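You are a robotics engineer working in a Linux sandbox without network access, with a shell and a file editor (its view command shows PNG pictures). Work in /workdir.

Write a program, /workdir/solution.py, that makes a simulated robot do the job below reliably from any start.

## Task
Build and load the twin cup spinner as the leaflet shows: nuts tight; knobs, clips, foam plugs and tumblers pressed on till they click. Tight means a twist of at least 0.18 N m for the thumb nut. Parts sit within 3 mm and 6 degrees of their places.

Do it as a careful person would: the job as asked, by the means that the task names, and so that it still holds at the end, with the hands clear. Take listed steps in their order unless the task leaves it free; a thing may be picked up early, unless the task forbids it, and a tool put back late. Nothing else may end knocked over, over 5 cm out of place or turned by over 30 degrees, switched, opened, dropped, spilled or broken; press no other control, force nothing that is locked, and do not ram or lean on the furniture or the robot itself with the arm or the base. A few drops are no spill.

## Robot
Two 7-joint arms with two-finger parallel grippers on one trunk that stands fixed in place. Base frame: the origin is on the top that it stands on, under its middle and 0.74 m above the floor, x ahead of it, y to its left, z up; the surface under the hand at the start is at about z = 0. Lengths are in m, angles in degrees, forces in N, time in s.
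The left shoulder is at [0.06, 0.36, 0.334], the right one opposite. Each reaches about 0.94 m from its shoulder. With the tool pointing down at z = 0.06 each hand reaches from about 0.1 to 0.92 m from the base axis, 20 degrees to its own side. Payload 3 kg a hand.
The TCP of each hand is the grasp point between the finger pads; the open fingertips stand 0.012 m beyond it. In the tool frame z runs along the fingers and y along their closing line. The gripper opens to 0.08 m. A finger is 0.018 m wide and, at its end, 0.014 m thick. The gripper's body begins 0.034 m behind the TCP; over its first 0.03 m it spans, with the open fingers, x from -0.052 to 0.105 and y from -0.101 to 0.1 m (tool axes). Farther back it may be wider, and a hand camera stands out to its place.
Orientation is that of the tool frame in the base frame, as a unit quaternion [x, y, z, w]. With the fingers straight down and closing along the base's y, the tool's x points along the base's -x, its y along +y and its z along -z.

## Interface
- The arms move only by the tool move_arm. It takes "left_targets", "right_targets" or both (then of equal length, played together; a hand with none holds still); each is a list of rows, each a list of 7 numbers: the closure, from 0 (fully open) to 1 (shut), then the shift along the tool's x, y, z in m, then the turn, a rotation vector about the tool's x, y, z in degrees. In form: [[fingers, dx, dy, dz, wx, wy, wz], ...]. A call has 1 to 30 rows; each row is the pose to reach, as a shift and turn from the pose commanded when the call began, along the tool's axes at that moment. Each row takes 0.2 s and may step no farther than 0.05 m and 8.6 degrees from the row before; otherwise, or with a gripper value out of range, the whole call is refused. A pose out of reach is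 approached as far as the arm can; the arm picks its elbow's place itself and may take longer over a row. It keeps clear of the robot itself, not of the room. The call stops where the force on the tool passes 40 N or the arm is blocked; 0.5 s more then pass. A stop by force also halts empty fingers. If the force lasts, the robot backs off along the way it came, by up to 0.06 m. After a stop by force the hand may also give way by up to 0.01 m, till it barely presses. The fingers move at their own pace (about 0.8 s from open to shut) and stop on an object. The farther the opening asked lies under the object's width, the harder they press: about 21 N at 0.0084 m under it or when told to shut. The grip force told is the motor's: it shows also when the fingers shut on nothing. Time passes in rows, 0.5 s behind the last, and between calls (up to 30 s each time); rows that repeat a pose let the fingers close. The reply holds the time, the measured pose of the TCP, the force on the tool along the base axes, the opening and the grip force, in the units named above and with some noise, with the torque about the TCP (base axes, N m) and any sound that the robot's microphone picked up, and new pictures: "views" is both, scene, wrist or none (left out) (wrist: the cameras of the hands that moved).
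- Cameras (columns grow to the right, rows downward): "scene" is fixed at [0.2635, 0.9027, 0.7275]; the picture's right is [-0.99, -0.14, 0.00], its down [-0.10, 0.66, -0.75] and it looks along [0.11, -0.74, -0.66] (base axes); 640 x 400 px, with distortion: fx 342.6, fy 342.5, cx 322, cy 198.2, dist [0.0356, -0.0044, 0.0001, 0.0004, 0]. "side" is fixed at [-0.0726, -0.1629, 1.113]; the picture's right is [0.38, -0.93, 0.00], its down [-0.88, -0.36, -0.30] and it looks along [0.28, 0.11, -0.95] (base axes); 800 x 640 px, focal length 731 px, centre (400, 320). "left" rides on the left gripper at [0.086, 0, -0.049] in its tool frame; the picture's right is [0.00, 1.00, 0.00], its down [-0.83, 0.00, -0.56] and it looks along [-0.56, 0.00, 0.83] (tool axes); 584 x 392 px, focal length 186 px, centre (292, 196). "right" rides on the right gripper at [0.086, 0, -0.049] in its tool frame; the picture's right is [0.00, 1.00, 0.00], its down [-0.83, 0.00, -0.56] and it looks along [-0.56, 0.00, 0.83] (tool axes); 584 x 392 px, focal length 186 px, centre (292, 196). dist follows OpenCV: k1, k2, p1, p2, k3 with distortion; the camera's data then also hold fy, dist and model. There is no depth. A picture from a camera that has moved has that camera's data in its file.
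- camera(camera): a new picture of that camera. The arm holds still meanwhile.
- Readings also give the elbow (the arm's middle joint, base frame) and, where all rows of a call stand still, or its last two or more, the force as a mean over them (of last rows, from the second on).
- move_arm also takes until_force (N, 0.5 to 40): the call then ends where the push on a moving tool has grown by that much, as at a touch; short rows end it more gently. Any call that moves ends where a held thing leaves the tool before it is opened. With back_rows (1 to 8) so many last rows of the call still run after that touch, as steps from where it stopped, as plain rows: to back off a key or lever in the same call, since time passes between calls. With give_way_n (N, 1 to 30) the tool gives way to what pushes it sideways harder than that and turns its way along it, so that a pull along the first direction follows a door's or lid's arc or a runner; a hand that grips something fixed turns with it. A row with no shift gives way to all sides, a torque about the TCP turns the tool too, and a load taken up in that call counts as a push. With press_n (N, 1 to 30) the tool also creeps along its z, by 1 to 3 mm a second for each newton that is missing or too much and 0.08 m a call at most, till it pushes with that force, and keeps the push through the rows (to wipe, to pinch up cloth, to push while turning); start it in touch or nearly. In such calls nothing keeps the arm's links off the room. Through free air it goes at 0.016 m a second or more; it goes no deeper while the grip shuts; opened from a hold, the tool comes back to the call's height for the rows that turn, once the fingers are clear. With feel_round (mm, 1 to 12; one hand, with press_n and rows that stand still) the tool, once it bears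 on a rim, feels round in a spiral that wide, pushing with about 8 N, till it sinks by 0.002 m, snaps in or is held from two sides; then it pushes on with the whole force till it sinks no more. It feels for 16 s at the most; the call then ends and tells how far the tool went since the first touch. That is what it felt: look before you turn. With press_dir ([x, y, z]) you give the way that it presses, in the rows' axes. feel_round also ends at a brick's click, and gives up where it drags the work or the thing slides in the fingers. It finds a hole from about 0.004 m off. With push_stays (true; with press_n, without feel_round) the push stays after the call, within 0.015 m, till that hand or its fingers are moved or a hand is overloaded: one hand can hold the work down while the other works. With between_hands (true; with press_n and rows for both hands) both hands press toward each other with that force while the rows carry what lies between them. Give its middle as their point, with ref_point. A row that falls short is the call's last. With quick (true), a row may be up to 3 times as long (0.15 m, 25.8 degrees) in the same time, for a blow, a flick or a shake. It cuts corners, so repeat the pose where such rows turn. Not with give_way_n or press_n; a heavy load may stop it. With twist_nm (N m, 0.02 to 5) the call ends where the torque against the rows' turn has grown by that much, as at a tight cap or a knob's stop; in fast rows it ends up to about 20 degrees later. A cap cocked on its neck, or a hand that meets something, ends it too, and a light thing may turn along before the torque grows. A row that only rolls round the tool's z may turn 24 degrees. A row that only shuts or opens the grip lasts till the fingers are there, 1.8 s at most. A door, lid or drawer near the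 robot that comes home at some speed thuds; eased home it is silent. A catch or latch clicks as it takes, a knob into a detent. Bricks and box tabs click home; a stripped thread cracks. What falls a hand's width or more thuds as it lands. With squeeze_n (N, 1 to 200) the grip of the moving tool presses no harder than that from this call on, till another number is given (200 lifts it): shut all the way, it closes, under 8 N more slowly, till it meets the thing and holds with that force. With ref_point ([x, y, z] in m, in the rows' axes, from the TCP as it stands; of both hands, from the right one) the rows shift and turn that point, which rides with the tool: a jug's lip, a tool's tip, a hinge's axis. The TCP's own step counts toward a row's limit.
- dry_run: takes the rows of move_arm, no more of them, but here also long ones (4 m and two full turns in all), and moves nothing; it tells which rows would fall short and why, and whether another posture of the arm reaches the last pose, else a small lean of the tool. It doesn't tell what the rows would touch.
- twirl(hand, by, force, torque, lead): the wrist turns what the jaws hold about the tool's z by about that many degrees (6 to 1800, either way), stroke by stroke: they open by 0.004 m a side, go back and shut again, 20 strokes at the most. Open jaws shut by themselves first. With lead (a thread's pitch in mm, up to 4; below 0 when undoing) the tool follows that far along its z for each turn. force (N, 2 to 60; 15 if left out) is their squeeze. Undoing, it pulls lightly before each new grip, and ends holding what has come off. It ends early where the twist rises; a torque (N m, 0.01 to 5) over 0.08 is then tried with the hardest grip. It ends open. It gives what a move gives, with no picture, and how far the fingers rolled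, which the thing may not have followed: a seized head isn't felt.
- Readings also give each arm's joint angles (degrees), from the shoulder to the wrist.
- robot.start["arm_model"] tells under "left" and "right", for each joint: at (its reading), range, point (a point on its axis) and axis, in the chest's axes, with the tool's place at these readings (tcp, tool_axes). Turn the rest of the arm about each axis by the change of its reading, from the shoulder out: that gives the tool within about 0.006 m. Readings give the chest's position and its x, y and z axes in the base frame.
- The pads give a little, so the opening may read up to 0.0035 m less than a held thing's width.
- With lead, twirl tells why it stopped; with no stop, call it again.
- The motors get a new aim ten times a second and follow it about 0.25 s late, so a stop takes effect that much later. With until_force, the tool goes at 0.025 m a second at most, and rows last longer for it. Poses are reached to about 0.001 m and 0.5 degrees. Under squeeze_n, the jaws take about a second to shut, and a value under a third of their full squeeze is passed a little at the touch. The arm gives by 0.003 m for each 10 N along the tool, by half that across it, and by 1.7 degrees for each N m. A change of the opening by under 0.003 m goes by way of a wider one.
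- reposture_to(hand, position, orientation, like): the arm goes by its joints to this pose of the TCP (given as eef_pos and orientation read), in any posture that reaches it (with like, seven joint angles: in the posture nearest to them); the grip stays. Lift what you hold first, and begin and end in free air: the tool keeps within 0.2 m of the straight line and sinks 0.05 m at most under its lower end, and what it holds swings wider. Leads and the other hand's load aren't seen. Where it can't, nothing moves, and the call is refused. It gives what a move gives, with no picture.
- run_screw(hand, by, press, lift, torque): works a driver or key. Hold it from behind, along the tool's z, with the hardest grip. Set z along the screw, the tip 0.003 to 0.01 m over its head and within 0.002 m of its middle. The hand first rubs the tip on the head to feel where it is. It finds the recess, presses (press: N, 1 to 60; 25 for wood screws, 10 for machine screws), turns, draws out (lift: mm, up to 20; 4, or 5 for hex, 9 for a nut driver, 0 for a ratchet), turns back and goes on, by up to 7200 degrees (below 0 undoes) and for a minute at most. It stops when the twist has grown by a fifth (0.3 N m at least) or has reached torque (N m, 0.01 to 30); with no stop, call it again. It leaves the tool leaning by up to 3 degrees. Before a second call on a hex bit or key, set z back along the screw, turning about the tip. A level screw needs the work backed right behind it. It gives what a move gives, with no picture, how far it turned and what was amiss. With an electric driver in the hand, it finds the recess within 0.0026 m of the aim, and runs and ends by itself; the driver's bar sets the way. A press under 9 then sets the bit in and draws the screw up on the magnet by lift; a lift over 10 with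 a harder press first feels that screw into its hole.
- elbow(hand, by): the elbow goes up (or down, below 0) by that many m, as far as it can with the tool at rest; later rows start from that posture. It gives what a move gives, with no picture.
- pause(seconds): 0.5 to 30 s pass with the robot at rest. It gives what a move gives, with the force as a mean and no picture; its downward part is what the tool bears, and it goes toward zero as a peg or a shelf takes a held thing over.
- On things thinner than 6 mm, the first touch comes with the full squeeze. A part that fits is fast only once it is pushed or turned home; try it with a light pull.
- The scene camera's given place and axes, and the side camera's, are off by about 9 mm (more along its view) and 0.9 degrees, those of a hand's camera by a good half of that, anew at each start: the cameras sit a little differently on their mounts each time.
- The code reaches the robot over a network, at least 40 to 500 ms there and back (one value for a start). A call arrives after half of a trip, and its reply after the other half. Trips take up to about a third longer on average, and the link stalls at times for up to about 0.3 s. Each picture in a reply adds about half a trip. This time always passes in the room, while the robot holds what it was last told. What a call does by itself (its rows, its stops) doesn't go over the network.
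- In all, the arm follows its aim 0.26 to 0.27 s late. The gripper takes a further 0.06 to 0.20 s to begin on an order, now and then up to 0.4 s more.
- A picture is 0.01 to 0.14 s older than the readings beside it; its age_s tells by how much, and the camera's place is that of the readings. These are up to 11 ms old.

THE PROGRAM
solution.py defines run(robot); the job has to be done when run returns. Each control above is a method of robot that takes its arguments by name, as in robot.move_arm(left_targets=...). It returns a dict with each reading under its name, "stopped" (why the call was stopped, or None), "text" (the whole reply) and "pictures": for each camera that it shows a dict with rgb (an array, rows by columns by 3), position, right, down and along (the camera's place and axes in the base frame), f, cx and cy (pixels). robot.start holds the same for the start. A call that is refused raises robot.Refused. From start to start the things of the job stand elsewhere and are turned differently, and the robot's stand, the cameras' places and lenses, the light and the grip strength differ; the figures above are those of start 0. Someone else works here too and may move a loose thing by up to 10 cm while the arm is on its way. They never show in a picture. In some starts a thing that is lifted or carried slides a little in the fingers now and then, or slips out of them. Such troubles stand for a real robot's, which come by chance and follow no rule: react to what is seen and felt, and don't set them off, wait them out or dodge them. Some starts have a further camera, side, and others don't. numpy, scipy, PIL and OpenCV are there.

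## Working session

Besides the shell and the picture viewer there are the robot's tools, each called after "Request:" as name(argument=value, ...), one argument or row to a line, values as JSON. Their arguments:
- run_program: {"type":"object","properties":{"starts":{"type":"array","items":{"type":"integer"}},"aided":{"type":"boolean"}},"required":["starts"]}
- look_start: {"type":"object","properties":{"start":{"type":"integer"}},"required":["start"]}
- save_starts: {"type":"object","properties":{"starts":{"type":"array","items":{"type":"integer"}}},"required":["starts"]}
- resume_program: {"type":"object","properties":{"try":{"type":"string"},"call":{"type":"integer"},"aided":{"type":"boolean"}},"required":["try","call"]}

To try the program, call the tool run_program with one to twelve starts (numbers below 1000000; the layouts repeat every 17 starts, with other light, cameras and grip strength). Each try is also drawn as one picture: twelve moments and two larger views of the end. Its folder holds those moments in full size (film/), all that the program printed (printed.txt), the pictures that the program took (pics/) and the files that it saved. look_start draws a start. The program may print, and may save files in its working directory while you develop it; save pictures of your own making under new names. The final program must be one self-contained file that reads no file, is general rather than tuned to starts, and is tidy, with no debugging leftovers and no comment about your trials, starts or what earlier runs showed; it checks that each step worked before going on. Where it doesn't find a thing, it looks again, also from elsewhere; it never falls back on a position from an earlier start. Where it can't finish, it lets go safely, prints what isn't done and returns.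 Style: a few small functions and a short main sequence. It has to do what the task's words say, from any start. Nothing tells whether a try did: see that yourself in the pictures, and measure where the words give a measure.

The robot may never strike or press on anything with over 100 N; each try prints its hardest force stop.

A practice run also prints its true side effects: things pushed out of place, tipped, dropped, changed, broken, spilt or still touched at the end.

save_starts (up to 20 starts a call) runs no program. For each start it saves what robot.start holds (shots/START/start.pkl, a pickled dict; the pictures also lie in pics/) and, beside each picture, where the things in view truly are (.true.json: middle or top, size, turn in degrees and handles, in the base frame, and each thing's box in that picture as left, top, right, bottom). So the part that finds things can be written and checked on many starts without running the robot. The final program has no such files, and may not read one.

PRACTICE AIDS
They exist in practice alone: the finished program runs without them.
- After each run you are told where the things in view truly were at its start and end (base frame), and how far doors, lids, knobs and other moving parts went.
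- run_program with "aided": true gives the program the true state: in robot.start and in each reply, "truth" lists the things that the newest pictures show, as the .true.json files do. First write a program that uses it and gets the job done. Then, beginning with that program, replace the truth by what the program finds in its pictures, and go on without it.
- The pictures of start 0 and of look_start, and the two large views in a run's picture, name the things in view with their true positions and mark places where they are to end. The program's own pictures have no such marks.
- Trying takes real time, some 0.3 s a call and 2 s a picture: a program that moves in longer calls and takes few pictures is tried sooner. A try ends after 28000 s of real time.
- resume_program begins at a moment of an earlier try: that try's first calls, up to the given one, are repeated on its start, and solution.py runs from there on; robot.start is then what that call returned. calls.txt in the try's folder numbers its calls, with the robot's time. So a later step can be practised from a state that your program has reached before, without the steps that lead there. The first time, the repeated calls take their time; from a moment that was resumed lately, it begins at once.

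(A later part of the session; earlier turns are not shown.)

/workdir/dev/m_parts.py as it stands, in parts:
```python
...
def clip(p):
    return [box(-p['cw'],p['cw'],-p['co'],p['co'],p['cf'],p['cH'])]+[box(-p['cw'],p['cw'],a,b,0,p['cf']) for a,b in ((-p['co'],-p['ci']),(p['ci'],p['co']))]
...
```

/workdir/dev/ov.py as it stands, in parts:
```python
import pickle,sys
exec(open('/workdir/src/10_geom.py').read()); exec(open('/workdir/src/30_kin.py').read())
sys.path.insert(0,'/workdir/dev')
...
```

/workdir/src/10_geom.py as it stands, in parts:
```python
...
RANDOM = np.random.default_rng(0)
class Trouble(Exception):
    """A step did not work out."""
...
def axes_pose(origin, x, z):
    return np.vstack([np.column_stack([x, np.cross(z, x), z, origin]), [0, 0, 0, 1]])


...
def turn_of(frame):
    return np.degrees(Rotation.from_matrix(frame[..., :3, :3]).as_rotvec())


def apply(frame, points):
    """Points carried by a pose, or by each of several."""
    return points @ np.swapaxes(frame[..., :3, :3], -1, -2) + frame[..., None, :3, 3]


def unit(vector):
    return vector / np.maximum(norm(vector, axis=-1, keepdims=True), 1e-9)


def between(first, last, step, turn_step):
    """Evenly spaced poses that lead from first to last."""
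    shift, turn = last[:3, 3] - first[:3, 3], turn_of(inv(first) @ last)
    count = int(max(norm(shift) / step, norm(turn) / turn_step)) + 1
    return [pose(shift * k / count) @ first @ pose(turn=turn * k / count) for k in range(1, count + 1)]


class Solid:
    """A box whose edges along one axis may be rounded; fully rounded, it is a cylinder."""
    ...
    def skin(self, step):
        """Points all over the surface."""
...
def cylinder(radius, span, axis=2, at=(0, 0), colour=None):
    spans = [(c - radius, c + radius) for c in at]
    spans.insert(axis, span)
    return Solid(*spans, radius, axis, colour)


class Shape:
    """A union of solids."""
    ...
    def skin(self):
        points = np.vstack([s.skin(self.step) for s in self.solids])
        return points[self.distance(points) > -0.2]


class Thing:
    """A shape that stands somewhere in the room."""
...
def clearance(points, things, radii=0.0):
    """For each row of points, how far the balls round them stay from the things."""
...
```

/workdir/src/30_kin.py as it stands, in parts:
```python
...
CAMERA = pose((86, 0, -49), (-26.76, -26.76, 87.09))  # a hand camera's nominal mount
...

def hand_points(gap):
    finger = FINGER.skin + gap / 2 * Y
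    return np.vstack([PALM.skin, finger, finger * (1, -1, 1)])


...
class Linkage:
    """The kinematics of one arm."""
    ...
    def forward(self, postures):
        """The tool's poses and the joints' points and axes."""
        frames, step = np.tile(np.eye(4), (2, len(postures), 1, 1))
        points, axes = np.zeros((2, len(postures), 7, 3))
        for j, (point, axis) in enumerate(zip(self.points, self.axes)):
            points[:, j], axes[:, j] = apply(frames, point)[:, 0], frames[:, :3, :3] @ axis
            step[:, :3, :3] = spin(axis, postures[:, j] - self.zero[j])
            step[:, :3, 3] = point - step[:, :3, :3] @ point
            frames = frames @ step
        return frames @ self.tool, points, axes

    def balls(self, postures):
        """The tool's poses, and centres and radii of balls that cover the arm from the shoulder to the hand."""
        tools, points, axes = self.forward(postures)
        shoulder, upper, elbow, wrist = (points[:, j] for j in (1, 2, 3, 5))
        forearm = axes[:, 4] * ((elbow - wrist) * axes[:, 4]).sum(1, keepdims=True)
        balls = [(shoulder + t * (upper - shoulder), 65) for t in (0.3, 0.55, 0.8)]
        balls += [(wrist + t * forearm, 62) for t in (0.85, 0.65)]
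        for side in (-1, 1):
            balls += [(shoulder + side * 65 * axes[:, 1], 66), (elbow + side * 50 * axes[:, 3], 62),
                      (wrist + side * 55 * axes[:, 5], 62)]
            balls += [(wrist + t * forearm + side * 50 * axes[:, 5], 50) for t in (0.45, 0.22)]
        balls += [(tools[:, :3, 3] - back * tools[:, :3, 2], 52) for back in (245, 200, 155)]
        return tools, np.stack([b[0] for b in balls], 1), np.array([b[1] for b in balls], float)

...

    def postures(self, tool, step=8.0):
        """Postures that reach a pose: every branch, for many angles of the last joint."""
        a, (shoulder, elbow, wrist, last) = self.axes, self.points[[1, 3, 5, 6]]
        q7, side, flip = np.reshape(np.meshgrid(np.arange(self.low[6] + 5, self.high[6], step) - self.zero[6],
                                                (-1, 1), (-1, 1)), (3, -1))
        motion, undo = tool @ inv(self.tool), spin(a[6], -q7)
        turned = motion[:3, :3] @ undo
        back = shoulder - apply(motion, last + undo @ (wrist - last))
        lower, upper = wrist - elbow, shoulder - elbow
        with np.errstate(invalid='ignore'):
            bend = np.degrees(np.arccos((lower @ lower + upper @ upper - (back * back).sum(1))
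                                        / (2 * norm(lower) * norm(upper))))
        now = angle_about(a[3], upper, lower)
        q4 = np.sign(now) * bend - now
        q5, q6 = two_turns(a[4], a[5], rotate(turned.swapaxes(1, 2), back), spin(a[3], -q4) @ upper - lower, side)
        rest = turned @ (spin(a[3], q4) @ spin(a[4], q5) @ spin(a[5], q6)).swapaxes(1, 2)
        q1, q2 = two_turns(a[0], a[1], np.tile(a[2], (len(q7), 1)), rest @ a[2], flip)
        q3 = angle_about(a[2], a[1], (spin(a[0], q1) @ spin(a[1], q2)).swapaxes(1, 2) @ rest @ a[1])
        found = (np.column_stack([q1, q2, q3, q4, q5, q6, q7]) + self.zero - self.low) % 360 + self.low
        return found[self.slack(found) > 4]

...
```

View /workdir/v/f.png

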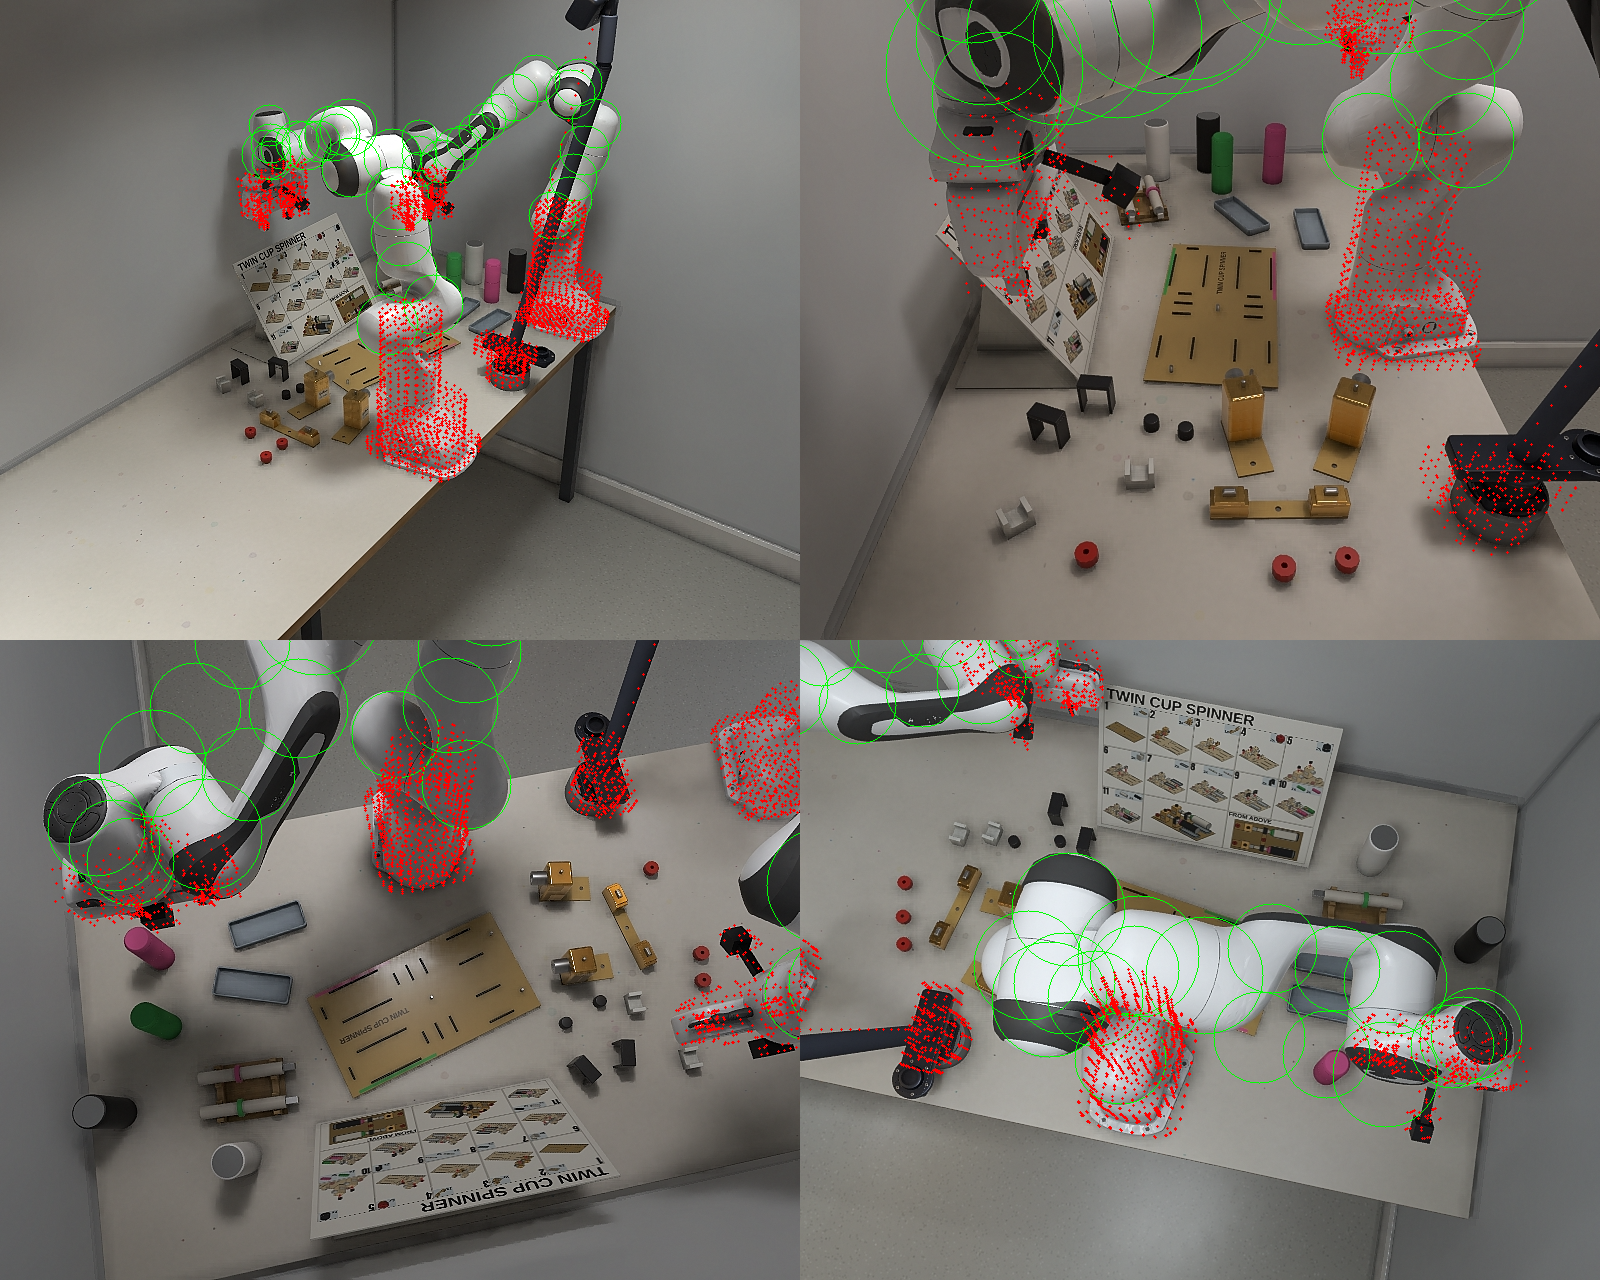

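```bash
cd /workdir/src && python - <<'EOF'
s=open('30_kin.py').read()
s=s.replace("(elbow + side * 50 * axes[:, 3], 62)","(elbow + side * 58 * axes[:, 3], 62)").replace("side * 50 * axes[:, 5], 50)","side * 60 * axes[:, 5], 48)").replace("step=8.0):\n        \"\"\"Postures","step=6.0):\n        \"\"\"Postures")
open('30_kin.py','w').write(s)
EOF
cat > 40_arm.py <<'EOF'

# ---------------------------------------------------------------- moving the arms

OPEN = 80.0
BASE = Shape(Solid((-150, 76), 92, (0, 25), 70), Solid((-130, 70), 70, (0, 140), 68), cylinder(60, (0, 334)))
MAST = Shape(cylinder(24, (0, 830)), Solid((-40, 120), 70, (740, 950)))
MAST_FOOT = Shape(Solid((-95, 85), 34, (60, 105), 10), cylinder(50, (0, 60), at=(10, 0)))


class Cell:
    """The robot, its last readings and all that is known to stand round it."""

    def __init__(self, robot):
        self.robot, self.reading = robot, robot.start
        self.arms = [Arm(self, name) for name in ('left', 'right')]
        self.fixtures = [Thing('bench', Shape(Solid(3000, 3000, (-500, 0))), pose()),
                         Thing('mast', MAST, pose((10, 0, 90), -13 * Y)), Thing('mast', MAST_FOOT, pose())]
        self.fixtures += [Thing('base', BASE, pose(arm.points[1] * (1, 1, 0))) for arm in self.arms]
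        self.room, self.parts, self.pictures = {}, [], []

    def obstacles(self, *but):
        held = [arm.load for arm in self.arms]
        return [thing for thing in self.fixtures + list(self.room.values()) + self.parts
                if thing.pose is not None and thing not in but and thing not in held]

    def call(self, control, **arguments):
        try:
            self.reading = getattr(self.robot, control)(**arguments)
        except self.robot.Refused as refusal:
            raise Trouble(f'{control} was refused: {refusal}') from None
        return self.reading


class Arm(Linkage):
    def __init__(self, cell, name):
        super().__init__(cell.reading, name)
        self.cell, self.name, self.mount, self.closure = cell, name, CAMERA, 0.0
        self.load, self.hold = None, None  # what the hand holds, and its pose in the tool frame

    def read(self, key):
        return np.array(self.cell.reading[f'{self.name}_{key}'])

    @property
    def other(self):
        return next(arm for arm in self.cell.arms if arm is not self)

    @property
    def posture(self):
        return self.read('joint angles')

    @property
    def gap(self):
        return 1000 * self.read('finger_gap')

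    @property
    def pose(self):
        return pose(1000 * self.read('eef_pos'), Rotation.from_quat(self.read('orientation')).as_rotvec(degrees=True))

    def body_room(self, postures, other=None):
        """How far the arm, its hand aside, stays from the room and from the other arm in the given posture."""
        tools, balls, radii = self.balls(postures)
        room = clearance(balls[:, 2:], self.cell.obstacles(), radii[2:])
        hand = apply(tools, HAND_BALLS)
        folded = (norm(hand[:, :, None] - balls[:, None, :5], axis=-1) - radii[:5] - HAND_RADIUS).min((1, 2))
        room = np.minimum(room, folded)
        if other is not None:
            tool, theirs, sizes = self.other.balls(other[None])
            ours, theirs = np.hstack([balls, hand]), np.vstack([theirs[0], apply(tool[0], HAND_BALLS)])
            hands = np.full(len(HAND_BALLS), HAND_RADIUS)
            apart = norm(ours[:, :, None] - theirs, axis=-1) - np.r_[radii, hands][:, None] - np.r_[sizes, hands]
            room = np.minimum(room, apart.min((1, 2)) - 10)
        return room

    def room(self, postures):
        """How far the arm, its hand and its load stay from everything else."""
        points = hand_points(self.gap)[::3]
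        if self.load:
            points = np.vstack([points, apply(self.hold, self.load.shape.skin[::2])])
        hand = clearance(apply(self.forward(postures)[0], points), self.cell.obstacles())
        return np.minimum(hand, self.body_room(postures, self.other.posture))

    def route(self, goal, margin=22.0):
        """Postures that lead clear of everything from the present one to the goal."""
        ends = np.array([self.posture, goal])
        slack = np.minimum(self.room(ends) - 2, margin)

        def free(first, last):
            steps = np.linspace(first, last, int(abs(last - first).max() / 2.5) + 3)
            needed = np.min(slack + 0.6 * abs(steps[:, None] - ends).max(-1), 1).clip(max=margin)
            return all((self.room(steps[k::n]) >= needed[k::n]).all() for k, n in ((2, 6), (0, 1)))

        if free(*ends):
            return [goal]
        trees = [[[end]] for end in ends]
        for spread in (10, 25, 45, 70):
            shares = RANDOM.uniform(0, 1, (150, 1))
            vias = ends[0] + shares * (goal - ends[0]) + RANDOM.normal(0, spread, (150, 7))
            vias = vias.clip(self.low + 12, self.high - 12)
            vias = vias[self.room(vias) > margin + 5]
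            for via in vias[np.argsort(norm(vias[:, None] - ends, axis=-1).sum(1))][:20]:
                nearest = [sorted(tree, key=lambda way: len(way) * 60 + norm(way[-1] - via))[:2] for tree in trees]
                ways = [next((way + [via] for way in near if free(way[-1], via)), None) for near in nearest]
                if all(ways):
                    return ways[0][1:] + ways[1][-2::-1]
                for tree, way in zip(trees, ways):
                    tree += [way] if way else []
        raise Trouble(f'no free way for the {self.name} arm')

    def travel(self, goal, tool=None):
        """Goes by the joints to a posture, ending exactly on the tool's pose if one is given."""
        stops, last = [], self.posture
        for via in self.route(goal):
            stops, last = stops + self.legs(last, via), via
        for stop in stops:
            target = tool if tool is not None and stop is stops[-1] else self.forward(stop[None])[0][0]
            self.checked(self.cell.call(
                'reposture_to', hand=self.name, position=(target[:3, 3] / 1000).tolist(), like=stop.tolist(),
                orientation=Rotation.from_matrix(target[:3, :3]).as_quat().tolist()))
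            if abs(self.posture - stop).max() > 25:
                raise Trouble(f'the {self.name} arm took another posture')

    def legs(self, first, last):
        """Splits a move by the joints until the tool keeps near a straight line in each leg."""
        path = self.forward(np.linspace(first, last, 7))[0][:, :3, 3]
        bulge, sag = norm(path - np.linspace(*path[[0, -1]], 7), axis=1).max(), path[[0, -1], 2].min() - path[:, 2].min()
        if bulge < 120 and sag < 25 and abs(last - first).max() < 130:
            return [last]
        return self.legs(first, (first + last) / 2) + self.legs((first + last) / 2, last)

    def checked(self, reply):
        if reply['stopped']:
            raise Trouble(f"the {self.name} arm stopped: {reply['stopped']}")
        return reply

    def play(self, tools, closures=None, **options):
        """Runs the tool through poses in one call."""
        now = self.pose
        aim = now @ pose(-(self.read('force') @ now[:3, :3]) * (0.15, 0.15, 0.3) * (norm(self.read('force')) > 2))
        closures = closures or [self.closure] * len(tools)
        rows = [[closure, *((inv(aim) @ tool)[:3, 3] / 1000), *turn_of(inv(aim) @ tool)]
                for closure, tool in zip(closures, tools)]
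        self.closure = closures[-1]
        return self.cell.call('move_arm', **{f'{self.name}_targets': np.array(rows).tolist()}, **options)

    def slide(self, tool, step=25.0, **options):
        """Moves the tool along a straight line; tells whether it got there without a touch."""
        tools = between(self.pose, tool, step, 7.0)
        for k in range(0, len(tools), 28):
            reply = self.play(tools[k:k + 28], **options)
            if reply['stopped'] and 'until_force' in options:
                return False
            self.checked(reply)
        if norm(self.pose[:3, 3] - tool[:3, 3]) > 5 or norm(turn_of(inv(self.pose) @ tool)) > 3:
            raise Trouble(f'the {self.name} arm fell short')
        return True

    def still(self, rows=1, **options):
        """Rows without any shift, for the fingers or for pressing."""
        targets = [[self.closure] + [0.0] * 6] * rows
        return self.cell.call('move_arm', **{f'{self.name}_targets': targets}, **options)

    def jaws(self, gap, **options):
        self.closure = float(np.clip(1 - gap / OPEN, 0, 1))
        return self.still(**options)

    def best_posture(self, tools, extra=0.0, margin=25.0):
        """Of all ways to reach one of these poses, the roomy one that is nearest: its cost, the posture, the pose."""
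        found = [(k, posture) for k, tool in enumerate(tools) for posture in self.postures(tool, 12.0)]
        if found:
            which, postures = map(np.array, zip(*found))
            cost = self.effort(postures) + np.broadcast_to(extra, len(tools))[which]
            order = np.argsort(cost)[:240]
            for chunk in np.array_split(order, len(order) // 30 + 1):
                for k in chunk[self.room(postures[chunk]) > margin]:
                    return cost[k], postures[k], tools[which[k]]
        return np.inf, None, None

    def effort(self, postures, first=None):
        """The cost of going to postures: the joints' travel, and more for cramped or twisted ones."""
        travel = abs(postures - (self.posture if first is None else first))
        strain = 2 * np.maximum(20 - self.slack(postures), 0) + 0.25 * abs(postures[..., [2, 4]]).sum(-1)
        return 0.25 * travel.max(-1) + 0.08 * travel.sum(-1) + strain

EOF
python - <<'EOF'
s=open('/workdir/src/30_kin.py').read()
s=s.replace("\n\n\ndef hand_points","\nHAND_BALLS, HAND_RADIUS = np.array([(0, -70, -80), (0, 0, -80), (0, 70, -80), (70, 0, -65), (0, 0, -20)], float), 42.0\n\n\ndef hand_points")
open('/workdir/src/30_kin.py','w').write(s)
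EOF
cat > ../dev/survey1.py <<'EOF'

import pickle
def view_tools(eye, target):
    sight = unit(np.array(target, float) - eye); x = unit(np.cross(sight, Y + 0.01))
    camera = axes_pose(eye, x, sight)
    return [camera @ pose(turn=a * Z) @ inv(pose(CAMERA[:3, 3], -22 * Y)) for a in range(0, 360, 20)]
def snap(arm, tag):
    p = arm.cell.robot.camera(camera=arm.name)['pictures'][arm.name]
    arm.cell.pictures.append(dict({k: v for k, v in p.items() if k != 'rgb'}, png=cv2.imencode('.png', p['rgb'])[1], hand=arm.name, tool=arm.pose, gap=arm.gap, tag=tag, q={a.name: a.posture for a in arm.cell.arms}))
def rest(arm):
    goal = np.array([0, -25, 0, 115, 0, 85, arm.posture[6] * 0])
    arm.travel(goal.astype(float))
def run(robot):
    cell = Cell(robot); left, right = cell.arms
    t = [t for t in robot.start['truth'] if 'plate' in t['name']][0]; px, py = 1000 * np.array(t['centre'][:2])
    cell.room = dict(clutter=Thing('c', Shape(Solid((100, 900), (-1500, 1500), (0, 135))), pose()),
                     leaflet=Thing('l', Shape(Solid((px + 200, 900), (py - 300, py + 300), (0, 270))), pose()),
                     back=Thing('b', Shape(Solid((px + 340, 2000), 2000, (0, 2000))), pose()),
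                     side=Thing('s', Shape(Solid(2000, (-2000, min(py - 570, -520)), (0, 2000))), pose()))
    plan = {left: [((px - 20, py + 370, 330), (px, py + 370, 0)), ((px + 100, py + 450, 270), (px + 80, py + 360, 0)), ((px - 100, py + 480, 270), (px - 60, py + 380, 0)), ((px + 20, py + 200, 260), (px, py + 330, 0)),
                   ((px - 30, py + 60, 260), (px, py, 0)), ((px - 90, py + 200, 240), (px, py + 50, 0)), ((px + 50, py - 100, 240), (px, py, 0))],
            right: [((px - 20, py - 330, 340), (px, py - 380, 0)), ((px + 90, py - 400, 290), (px + 60, py - 370, 0)), ((px - 90, py - 400, 290), (px - 50, py - 380, 0)), ((px + 20, py - 200, 270), (px, py - 330, 0)),
                    ((px - 30, py - 60, 260), (px, py, 0)), ((px - 60, py - 200, 240), (px, py - 50, 0)), ((px + 50, py + 120, 240), (px, py, 0))]}
    for arm in (left, right):
        snap(arm, 'start')
    for arm in (right, left):
        try: rest(arm.other)
        except Trouble as e: print('rest', e)
        for k, (eye, target) in enumerate(plan[arm]):
            try:
                cost, q, tool = arm.best_posture(view_tools(np.array(eye), target))
                if q is None: print(arm.name, k, 'unreachable'); continue
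                arm.travel(q, tool); snap(arm, k)
            except Trouble as e: print(arm.name, k, e)
    pickle.dump(dict(pics=cell.pictures, truth=robot.start['truth'], fixed={k: dict(v, rgb=None, png=cv2.imencode('.png', v['rgb'])[1]) for k, v in robot.start['pictures'].items()}), open('survey.pkl', 'wb'))
    print('clock', cell.reading['clock'])
EOF
cat > ../dev/fake.py <<'EOF'
"""kinematic stand-in for the robot, for offline planner tests"""
import pickle, json
class Fake:
    class Refused(Exception): pass
    def __init__(s, k):
        s.start = pickle.load(open(f'/workdir/shots/{k}/start.pkl', 'rb')); s.state = dict(s.start)
        seen = {}
        for c in ('scene', 'side', 'left', 'right'):
            j = json.load(open(f'/workdir/shots/{k}/pics/000_{c}.true.json')); j = j['things'] if isinstance(j, dict) else j
            for t in j: seen[(t['name'], tuple(t['centre']))] = t
        s.start['truth'] = list(seen.values()); s.L = {h: Linkage(s.start, h) for h in ('left', 'right')}; s.calls = 0
    def put(s, h, q):
        T = s.L[h].forward(q[None])[0][0]; s.state = dict(s.state); s.calls += 1
        s.state['clock'] += .8 + abs(q - s.state[h + '_joint angles']).max() / 42
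        s.state.update({h + '_joint angles': q.tolist(), h + '_eef_pos': (T[:3, 3] / 1e3).tolist(), h + '_orientation': Rotation.from_matrix(T[:3, :3]).as_quat().tolist()})
        return s.state
    def reposture_to(s, hand, position, orientation, like): return s.put(hand, np.array(like))
    def camera(s, camera): return dict(pictures=s.start['pictures'])
EOF
cd /workdir; cat src/10_geom.py src/30_kin.py src/40_arm.py dev/survey1.py > solution.py; cat > /tmp/t2.py <<'EOF'
import time,os
exec(open('/workdir/solution.py').read()); exec(open('/workdir/dev/fake.py').read()); os.chdir('/tmp')
for k in range(17):
    r=Fake(k); t=time.time(); print('---',k); run(r); print(r.calls, round(time.time()-t,1))
EOF
head -c 600 shots/3/pics/000_side.true.json; OMP_NUM_THREADS=1 python /tmp/t2.py 2>&1 | tr '\n' ';' | sed 's/;---/\n/g'
```

```text
{"time_s": 0.0, "things": [{"name": "spinner base plate", "centre": [0.371, -0.203, 0.01], "size": [0.38, 0.2, 0.02], "yaw": -98.0, "tilt": 0, "foot_top_z": [0.0, 0.02], "box": [239, 184, 450, 331]}, {"name": "support bridge", "centre": [0.277, 0.191, 0.021], "size": [0.024, 0.166, 0.042], "yaw": -91.0, "tilt": 0, "foot_top_z": [0.0, 0.042], "box": [112, 238, 149, 332]}, {"name": "spinner motor", "centre": [0.185, 0.054, 0.048], "size": [0.124, 0.048, 0.096], "yaw": -109.0, "tilt": 0, "foot_top_z": [0.0, 0.096], "box": [163, 318, 226, 364]}, {"name": "bearing saddle", "centre": [0.45, 0.175, 0--- 0;right 1 no free way for the right arm;right 2 unreachable;right 3 unreachable;right 4 no free way for the right arm;right 5 unreachable;right 6 no free way for the right arm;rest no free way for the right arm;left 0 no free way for the left arm;left 1 no free way for the left arm;left 2 no free way for the left arm;left 3 no free way for the left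 arm;left 4 no free way for the left arm;left 5 unreachable;left 6 no free way for the left arm;clock 4.859523809523809;2 14.1
 1;right 0 no free way for the right arm;right 1 unreachable;right 2 unreachable;right 4 no free way for the right arm;right 5 unreachable;rest no free way for the right arm;left 0 no free way for the left arm;left 1 no free way for the left arm;left 2 no free way for the left arm;left 3 unreachable;left 4 unreachable;left 5 unreachable;left 6 unreachable;clock 11.8476402503616;5 8.1
 2;right 0 no free way for the right arm;right 2 no free way for the right arm;right 3 no free way for the right arm;right 4 no free way for the right arm;right 5 no free way for the right arm;right 6 no free way for the right arm;left 0 no free way for the left arm;left 1 no free way for the left arm;left 2 no free way for the left arm;left 3 no free way for the left arm;left 4 no free way for the left arm;left 5 no free way for the left arm;left 6 unreachable;clock 8.249232749531398;3 13.0
 3;right 0 no free way for the right arm;right 2 no free way for the right arm;right 3 no free way for the right arm;right 4 no free way for the right arm;right 5 unreachable;rest no free way for the right arm;left 0 no free way for the left arm;left 1 no free way for the left arm;left 2 no free way for the left arm;left 3 unreachable;left 4 unreachable;left 5 unreachable;left 6 unreachable;clock 10.105483642888963;6 10.7
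 4;right 1 no free way for the right arm;right 2 no free way for the right arm;right 3 no free way for the right arm;right 4 no free way for the right arm;right 6 unreachable;left 0 no free way for the left arm;left 1 no free way for the left arm;left 2 no free way for the left arm;left 3 no free way for the left arm;left 4 no free way for the left arm;left 5 no free way for the left arm;left 6 unreachable;clock 8.740449502104365;4 10.6
 5;right 1 no free way for the right arm;right 2 no free way for the right arm;right 3 no free way for the right arm;right 4 no free way for the right arm;right 5 no free way for the right arm;right 6 no free way for the right arm;left 0 no free way for the left arm;left 1 no free way for the left arm;left 2 no free way for the left arm;left 3 no free way for the left arm;left 4 unreachable;left 5 no free way for the left arm;left 6 unreachable;clock 6.123149413287679;3 12.3
 6;right 0 no free way for the right arm;right 2 no free way for the right arm;right 3 no free way for the right arm;right 4 no free way for the right arm;right 5 unreachable;right 6 unreachable;rest no free way for the right arm;left 0 no free way for the left arm;left 1 no free way for the left arm;left 2 no free way for the left arm;left 3 no free way for the left arm;left 4 no free way for the left arm;left 5 no free way for the left arm;left 6 unreachable;clock 4.680688873063125;2 11.5
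 7;right 0 no free way for the right arm;right 2 unreachable;right 3 no free way for the right arm;right 4 no free way for the right arm;right 5 unreachable;left 0 no free way for the left arm;left 1 no free way for the left arm;left 2 no free way for the left arm;left 3 no free way for the left arm;left 4 no free way for the left arm;left 5 no free way for the left arm;left 6 unreachable;clock 16.937312627427566;8 10.3
 8;rest no free way for the left arm;right 0 no free way for the right arm;right 1 no free way for the right arm;right 2 no free way for the right arm;right 3 no free way for the right arm;right 4 no free way for the right arm;right 5 no free way for the right arm;rest no free way for the right arm;left 0 no free way for the left arm;left 1 no free way for the left arm;left 2 no free way for the left arm;left 3 unreachable;left 4 unreachable;left 5 unreachable;left 6 unreachable;clock 3.5976190476190473;1 13.2
 9;right 0 no free way for the right arm;right 2 no free way for the right arm;right 3 no free way for the right arm;right 4 no free way for the right arm;left 0 no free way for the left arm;left 1 no free way for the left arm;left 2 no free way for the left arm;left 3 no free way for the left arm;left 4 no free way for the left arm;left 5 no free way for the left arm;left 6 unreachable;clock 15.231576231064832;6 13.5
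 10;right 1 no free way for the right arm;right 2 no free way for the right arm;right 3 no free way for the right arm;right 4 no free way for the right arm;right 5 no free way for the right arm;right 6 unreachable;left 0 no free way for the left arm;left 1 no free way for the left arm;left 2 no free way for the left arm;left 3 no free way for the left arm;left 4 no free way for the left arm;left 5 no free way for the left arm;left 6 unreachable;clock 6.669763129725838;3 12.8
 11;rest no free way for the left arm;right 0 no free way for the right arm;right 1 no free way for the right arm;right 2 no free way for the right arm;right 3 no free way for the right arm;right 4 no free way for the right arm;right 5 no free way for the right arm;rest no free way for the right arm;left 0 no free way for the left arm;left 1 no free way for the left arm;left 2 no free way for the left arm;left 3 unreachable;left 4 unreachable;left 5 unreachable;left 6 unreachable;clock 4.674058963566601;2 11.2
 12;rest no free way for the left arm;right 0 no free way for the right arm;right 2 no free way for the right arm;right 3 no free way for the right arm;right 4 no free way for the right arm;right 5 no free way for the right arm;right 6 no free way for the right arm;left 0 no free way for the left arm;left 1 no free way for the left arm;left 2 no free way for the left arm;left 3 no free way for the left arm;left 4 unreachable;left 5 no free way for the left arm;left 6 unreachable;clock 6.1361068087630946;2 13.0
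 13;right 1 no free way for the right arm;right 2 no free way for the right arm;right 3 no free way for the right arm;right 4 no free way for the right arm;right 5 no free way for the right arm;right 6 unreachable;left 0 no free way for the left arm;left 1 no free way for the left arm;left 2 no free way for the left arm;left 3 no free way for the left arm;left 4 no free way for the left arm;left 5 no free way for the left arm;left 6 unreachable;clock 6.7251229676935775;3 12.8
 14;right 0 no free way for the right arm;right 1 no free way for the right arm;right 2 no free way for the right arm;right 3 no free way for the right arm;right 4 no free way for the right arm;right 5 unreachable;right 6 no free way for the right arm;rest no free way for the right arm;left 0 no free way for the left arm;left 1 no free way for the left arm;left 2 no free way for the left arm;left 3 no free way for the left arm;left 4 no free way for the left arm;left 5 no free way for the left arm;left 6 unreachable;clock 2.1714285714285717;1 14.6
 15;right 0 no free way for the right arm;right 1 no free way for the right arm;right 3 no free way for the right arm;right 4 no free way for the right arm;right 5 no free way for the right arm;right 6 unreachable;rest no free way for the right arm;left 0 no free way for the left arm;left 1 no free way for the left arm;left 2 no free way for the left arm;left 3 no free way for the left arm;left 4 no free way for the left arm;left 5 no free way for the left arm;left 6 unreachable;clock 3.8944625527772843;2 16.5
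 16;right 0 no free way for the right arm;right 1 no free way for the right arm;right 2 no free way for the right arm;right 3 no free way for the right arm;right 4 no free way for the right arm;right 5 no free way for the right arm;left 0 no free way for the left arm;left 1 no free way for the left arm;left 2 no free way for the left arm;left 3 no free way for the left arm;left 4 no free way for the left arm;left 5 no free way for the left arm;left 6 no free way for the left arm;clock 12.073809523809524;5 15.5;
```

```bash
cd /workdir; cat > /tmp/t3.py <<'EOF'
import time,os
exec(open('/workdir/solution.py').read()); exec(open('/workdir/dev/fake.py').read()); os.chdir('/tmp')
r=Fake(3); cell=Cell(r); a=cell.arms[0]
q=a.posture[None]
T,B,R=a.balls(q)
for i in range(len(R)): print(i,B[0,i].round(),R[i],[(t.name,round(float(clearance(B[:,i:i+1],[t],R[i])[0]))) for t in cell.obstacles() if clearance(B[:,i:i+1],[t],R[i])<39])
print(a.room(q),a.body_room(q))
print(a.postures(a.pose,12).round())
EOF
python /tmp/t3.py
```

```text
0 [ 92. 352. 423.] 65.0 [('base', 24)]
1 [119. 345. 497.] 65.0 []
2 [145. 339. 571.] 65.0 []
3 [279. 213. 659.] 62.0 []
4 [321. 156. 629.] 62.0 []
5 [ 44. 297. 334.] 66.0 [('base', -61)]
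6 [172. 233. 619.] 62.0 []
7 [412. -63. 532.] 62.0 []
8 [314.  63. 599.] 48.0 []
9 [362.  -3. 565.] 48.0 []
10 [ 76. 423. 334.] 66.0 [('base', -61)]
11 [258. 308. 595.] 62.0 []
12 [501.   2. 532.] 62.0 []
13 [411. 134. 599.] 48.0 []
14 [459.  68. 565.] 48.0 []
15 [ 508. -102.  570.] 52.0 []
16 [ 508. -102.  525.] 52.0 []
17 [ 508. -102.  480.] 52.0 []
[-61.] [-61.]
[[106.  64. -94.  92.  64.  93.  12.]
 [-74. -64.  86.  92.  64.  93.  12.]
 [102.  37. -71.  95.  37.  75.  24.]
 [-78. -37. 109.  95.  37.  75.  24.]
 [ 83.  22. -43.  96.  16.  68.  36.]
 [-97. -22. 137.  96.  16.  68.  36.]
 [ 37.  17.  10.  97.  -3.  66.  48.]
 [  0.  26.  54.  96. -23.  69.  60.]
 [-13.  44.  78.  94. -44.  79.  72.]
 [-10.  83. 109.  91. -82. 108.  84.]]
```

```bash
cd /workdir; cat >> /tmp/t3.py <<'EOF'
Q=a.postures(a.pose,12); print(a.room(Q), a.body_room(Q)); T,B,R=a.balls(Q); print(clearance(B,cell.obstacles(),R)); print(B[:,5].round())
EOF
python /tmp/t3.py | tail -14
```

```text
  40.         -66.02986593 -61.95375063 -66.76219446 -19.45671732] [-61.          40.         -66.47376942   5.22697909  25.67149968
  40.          -0.96359731  27.23164003 -16.7955801   34.92478398]
[-61.          40.         -66.47376942   5.22697909 -21.956297
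  40.          -1.76530216  40.          40.          40.        ]
[[  -3.  378.  334.]
 [ 840.  204.  334.]
 [  -7.  350.  334.]
 [ 844.  232.  334.]
 [  -3.  207.  334.]
 [ 840.  375.  334.]
 [ 182.  -68.  334.]
 [ 446. -138.  334.]
 [ 542. -121.  334.]
 [ 520. -127.  334.]]
```

```bash
cd /workdir; python - <<'EOF'
s=open('src/30_kin.py').read()
s=s.replace("apply(frames, point)[:, 0]","apply(frames, point[None])[:, 0]")
old=s[s.index("        balls = [(shoulder + t *"):s.index("        balls += [(tools[:, :3, 3] - back")]
new='''        balls = [(shoulder + side * 65 * axes[:, 1], 66) for side in (-1, 1)]
        balls += [(shoulder + t * (upper - shoulder), 65) for t in (0.3, 0.55, 0.8)]
        balls += [(wrist + t * forearm, 62) for t in (0.85, 0.65)]
        for side in (-1, 1):
            balls += [(elbow + side * 58 * axes[:, 3], 62), (wrist + side * 55 * axes[:, 5], 62)]
            balls += [(wrist + t * forearm + side * 60 * axes[:, 5], 48) for t in (0.45, 0.22)]
'''
s=s.replace(old,new); open('src/30_kin.py','w').write(s)
s=open('src/40_arm.py').read()
s=s.replace("clearance(balls[:, 2:], self.cell.obstacles(), radii[2:])","clearance(balls[:, 4:], self.cell.obstacles(), radii[4:])")
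s=s.replace("folded = (norm(hand[:, :, None] - balls[:, None, :5], axis=-1) - radii[:5] - HAND_RADIUS).min((1, 2))","folded = (norm(hand[:, :, None] - balls[:, None, :7], axis=-1) - radii[:7] - HAND_RADIUS).min((1, 2))")
open('src/40_arm.py','w').write(s)
EOF
cat src/10_geom.py src/30_kin.py src/40_arm.py dev/survey1.py > solution.py;OMP_NUM_THREADS=1 python /tmp/t2.py 2>&1 | tr '\n' ';' | sed 's/;---/\n/g; s/no free way for the/NW/g; s/unreachable/UN/g'
```

```text
--- 0;right 2 UN;clock 44.69023247839771;22 2.8
 1;right 2 UN;clock 42.77543969332577;20 3.2
 2;left 6 UN;clock 40.12380554806608;18 2.4
 3;clock 41.53418393552881;20 2.5
 4;left 6 UN;clock 40.15956331009918;17 2.7
 5;left 6 UN;clock 39.18323709021491;17 2.6
 6;right 6 UN;clock 43.00985517610109;19 2.7
 7;clock 38.977705372235185;19 2.0
 8;clock 42.60880759951448;18 2.0
 9;left 6 UN;clock 39.726906784804996;17 2.0
 10;left 6 UN;clock 40.95450650249792;18 1.8
 11;clock 41.672176022248074;21 2.3
 12;left 6 UN;clock 38.562688112385985;17 2.3
 13;left 6 UN;clock 40.9311206365095;18 2.7
 14;clock 44.67085939980277;20 4.1
 15;left 6 UN;clock 40.630854283045295;19 2.7
 16;clock 40.90622148203135;20 2.9;
```

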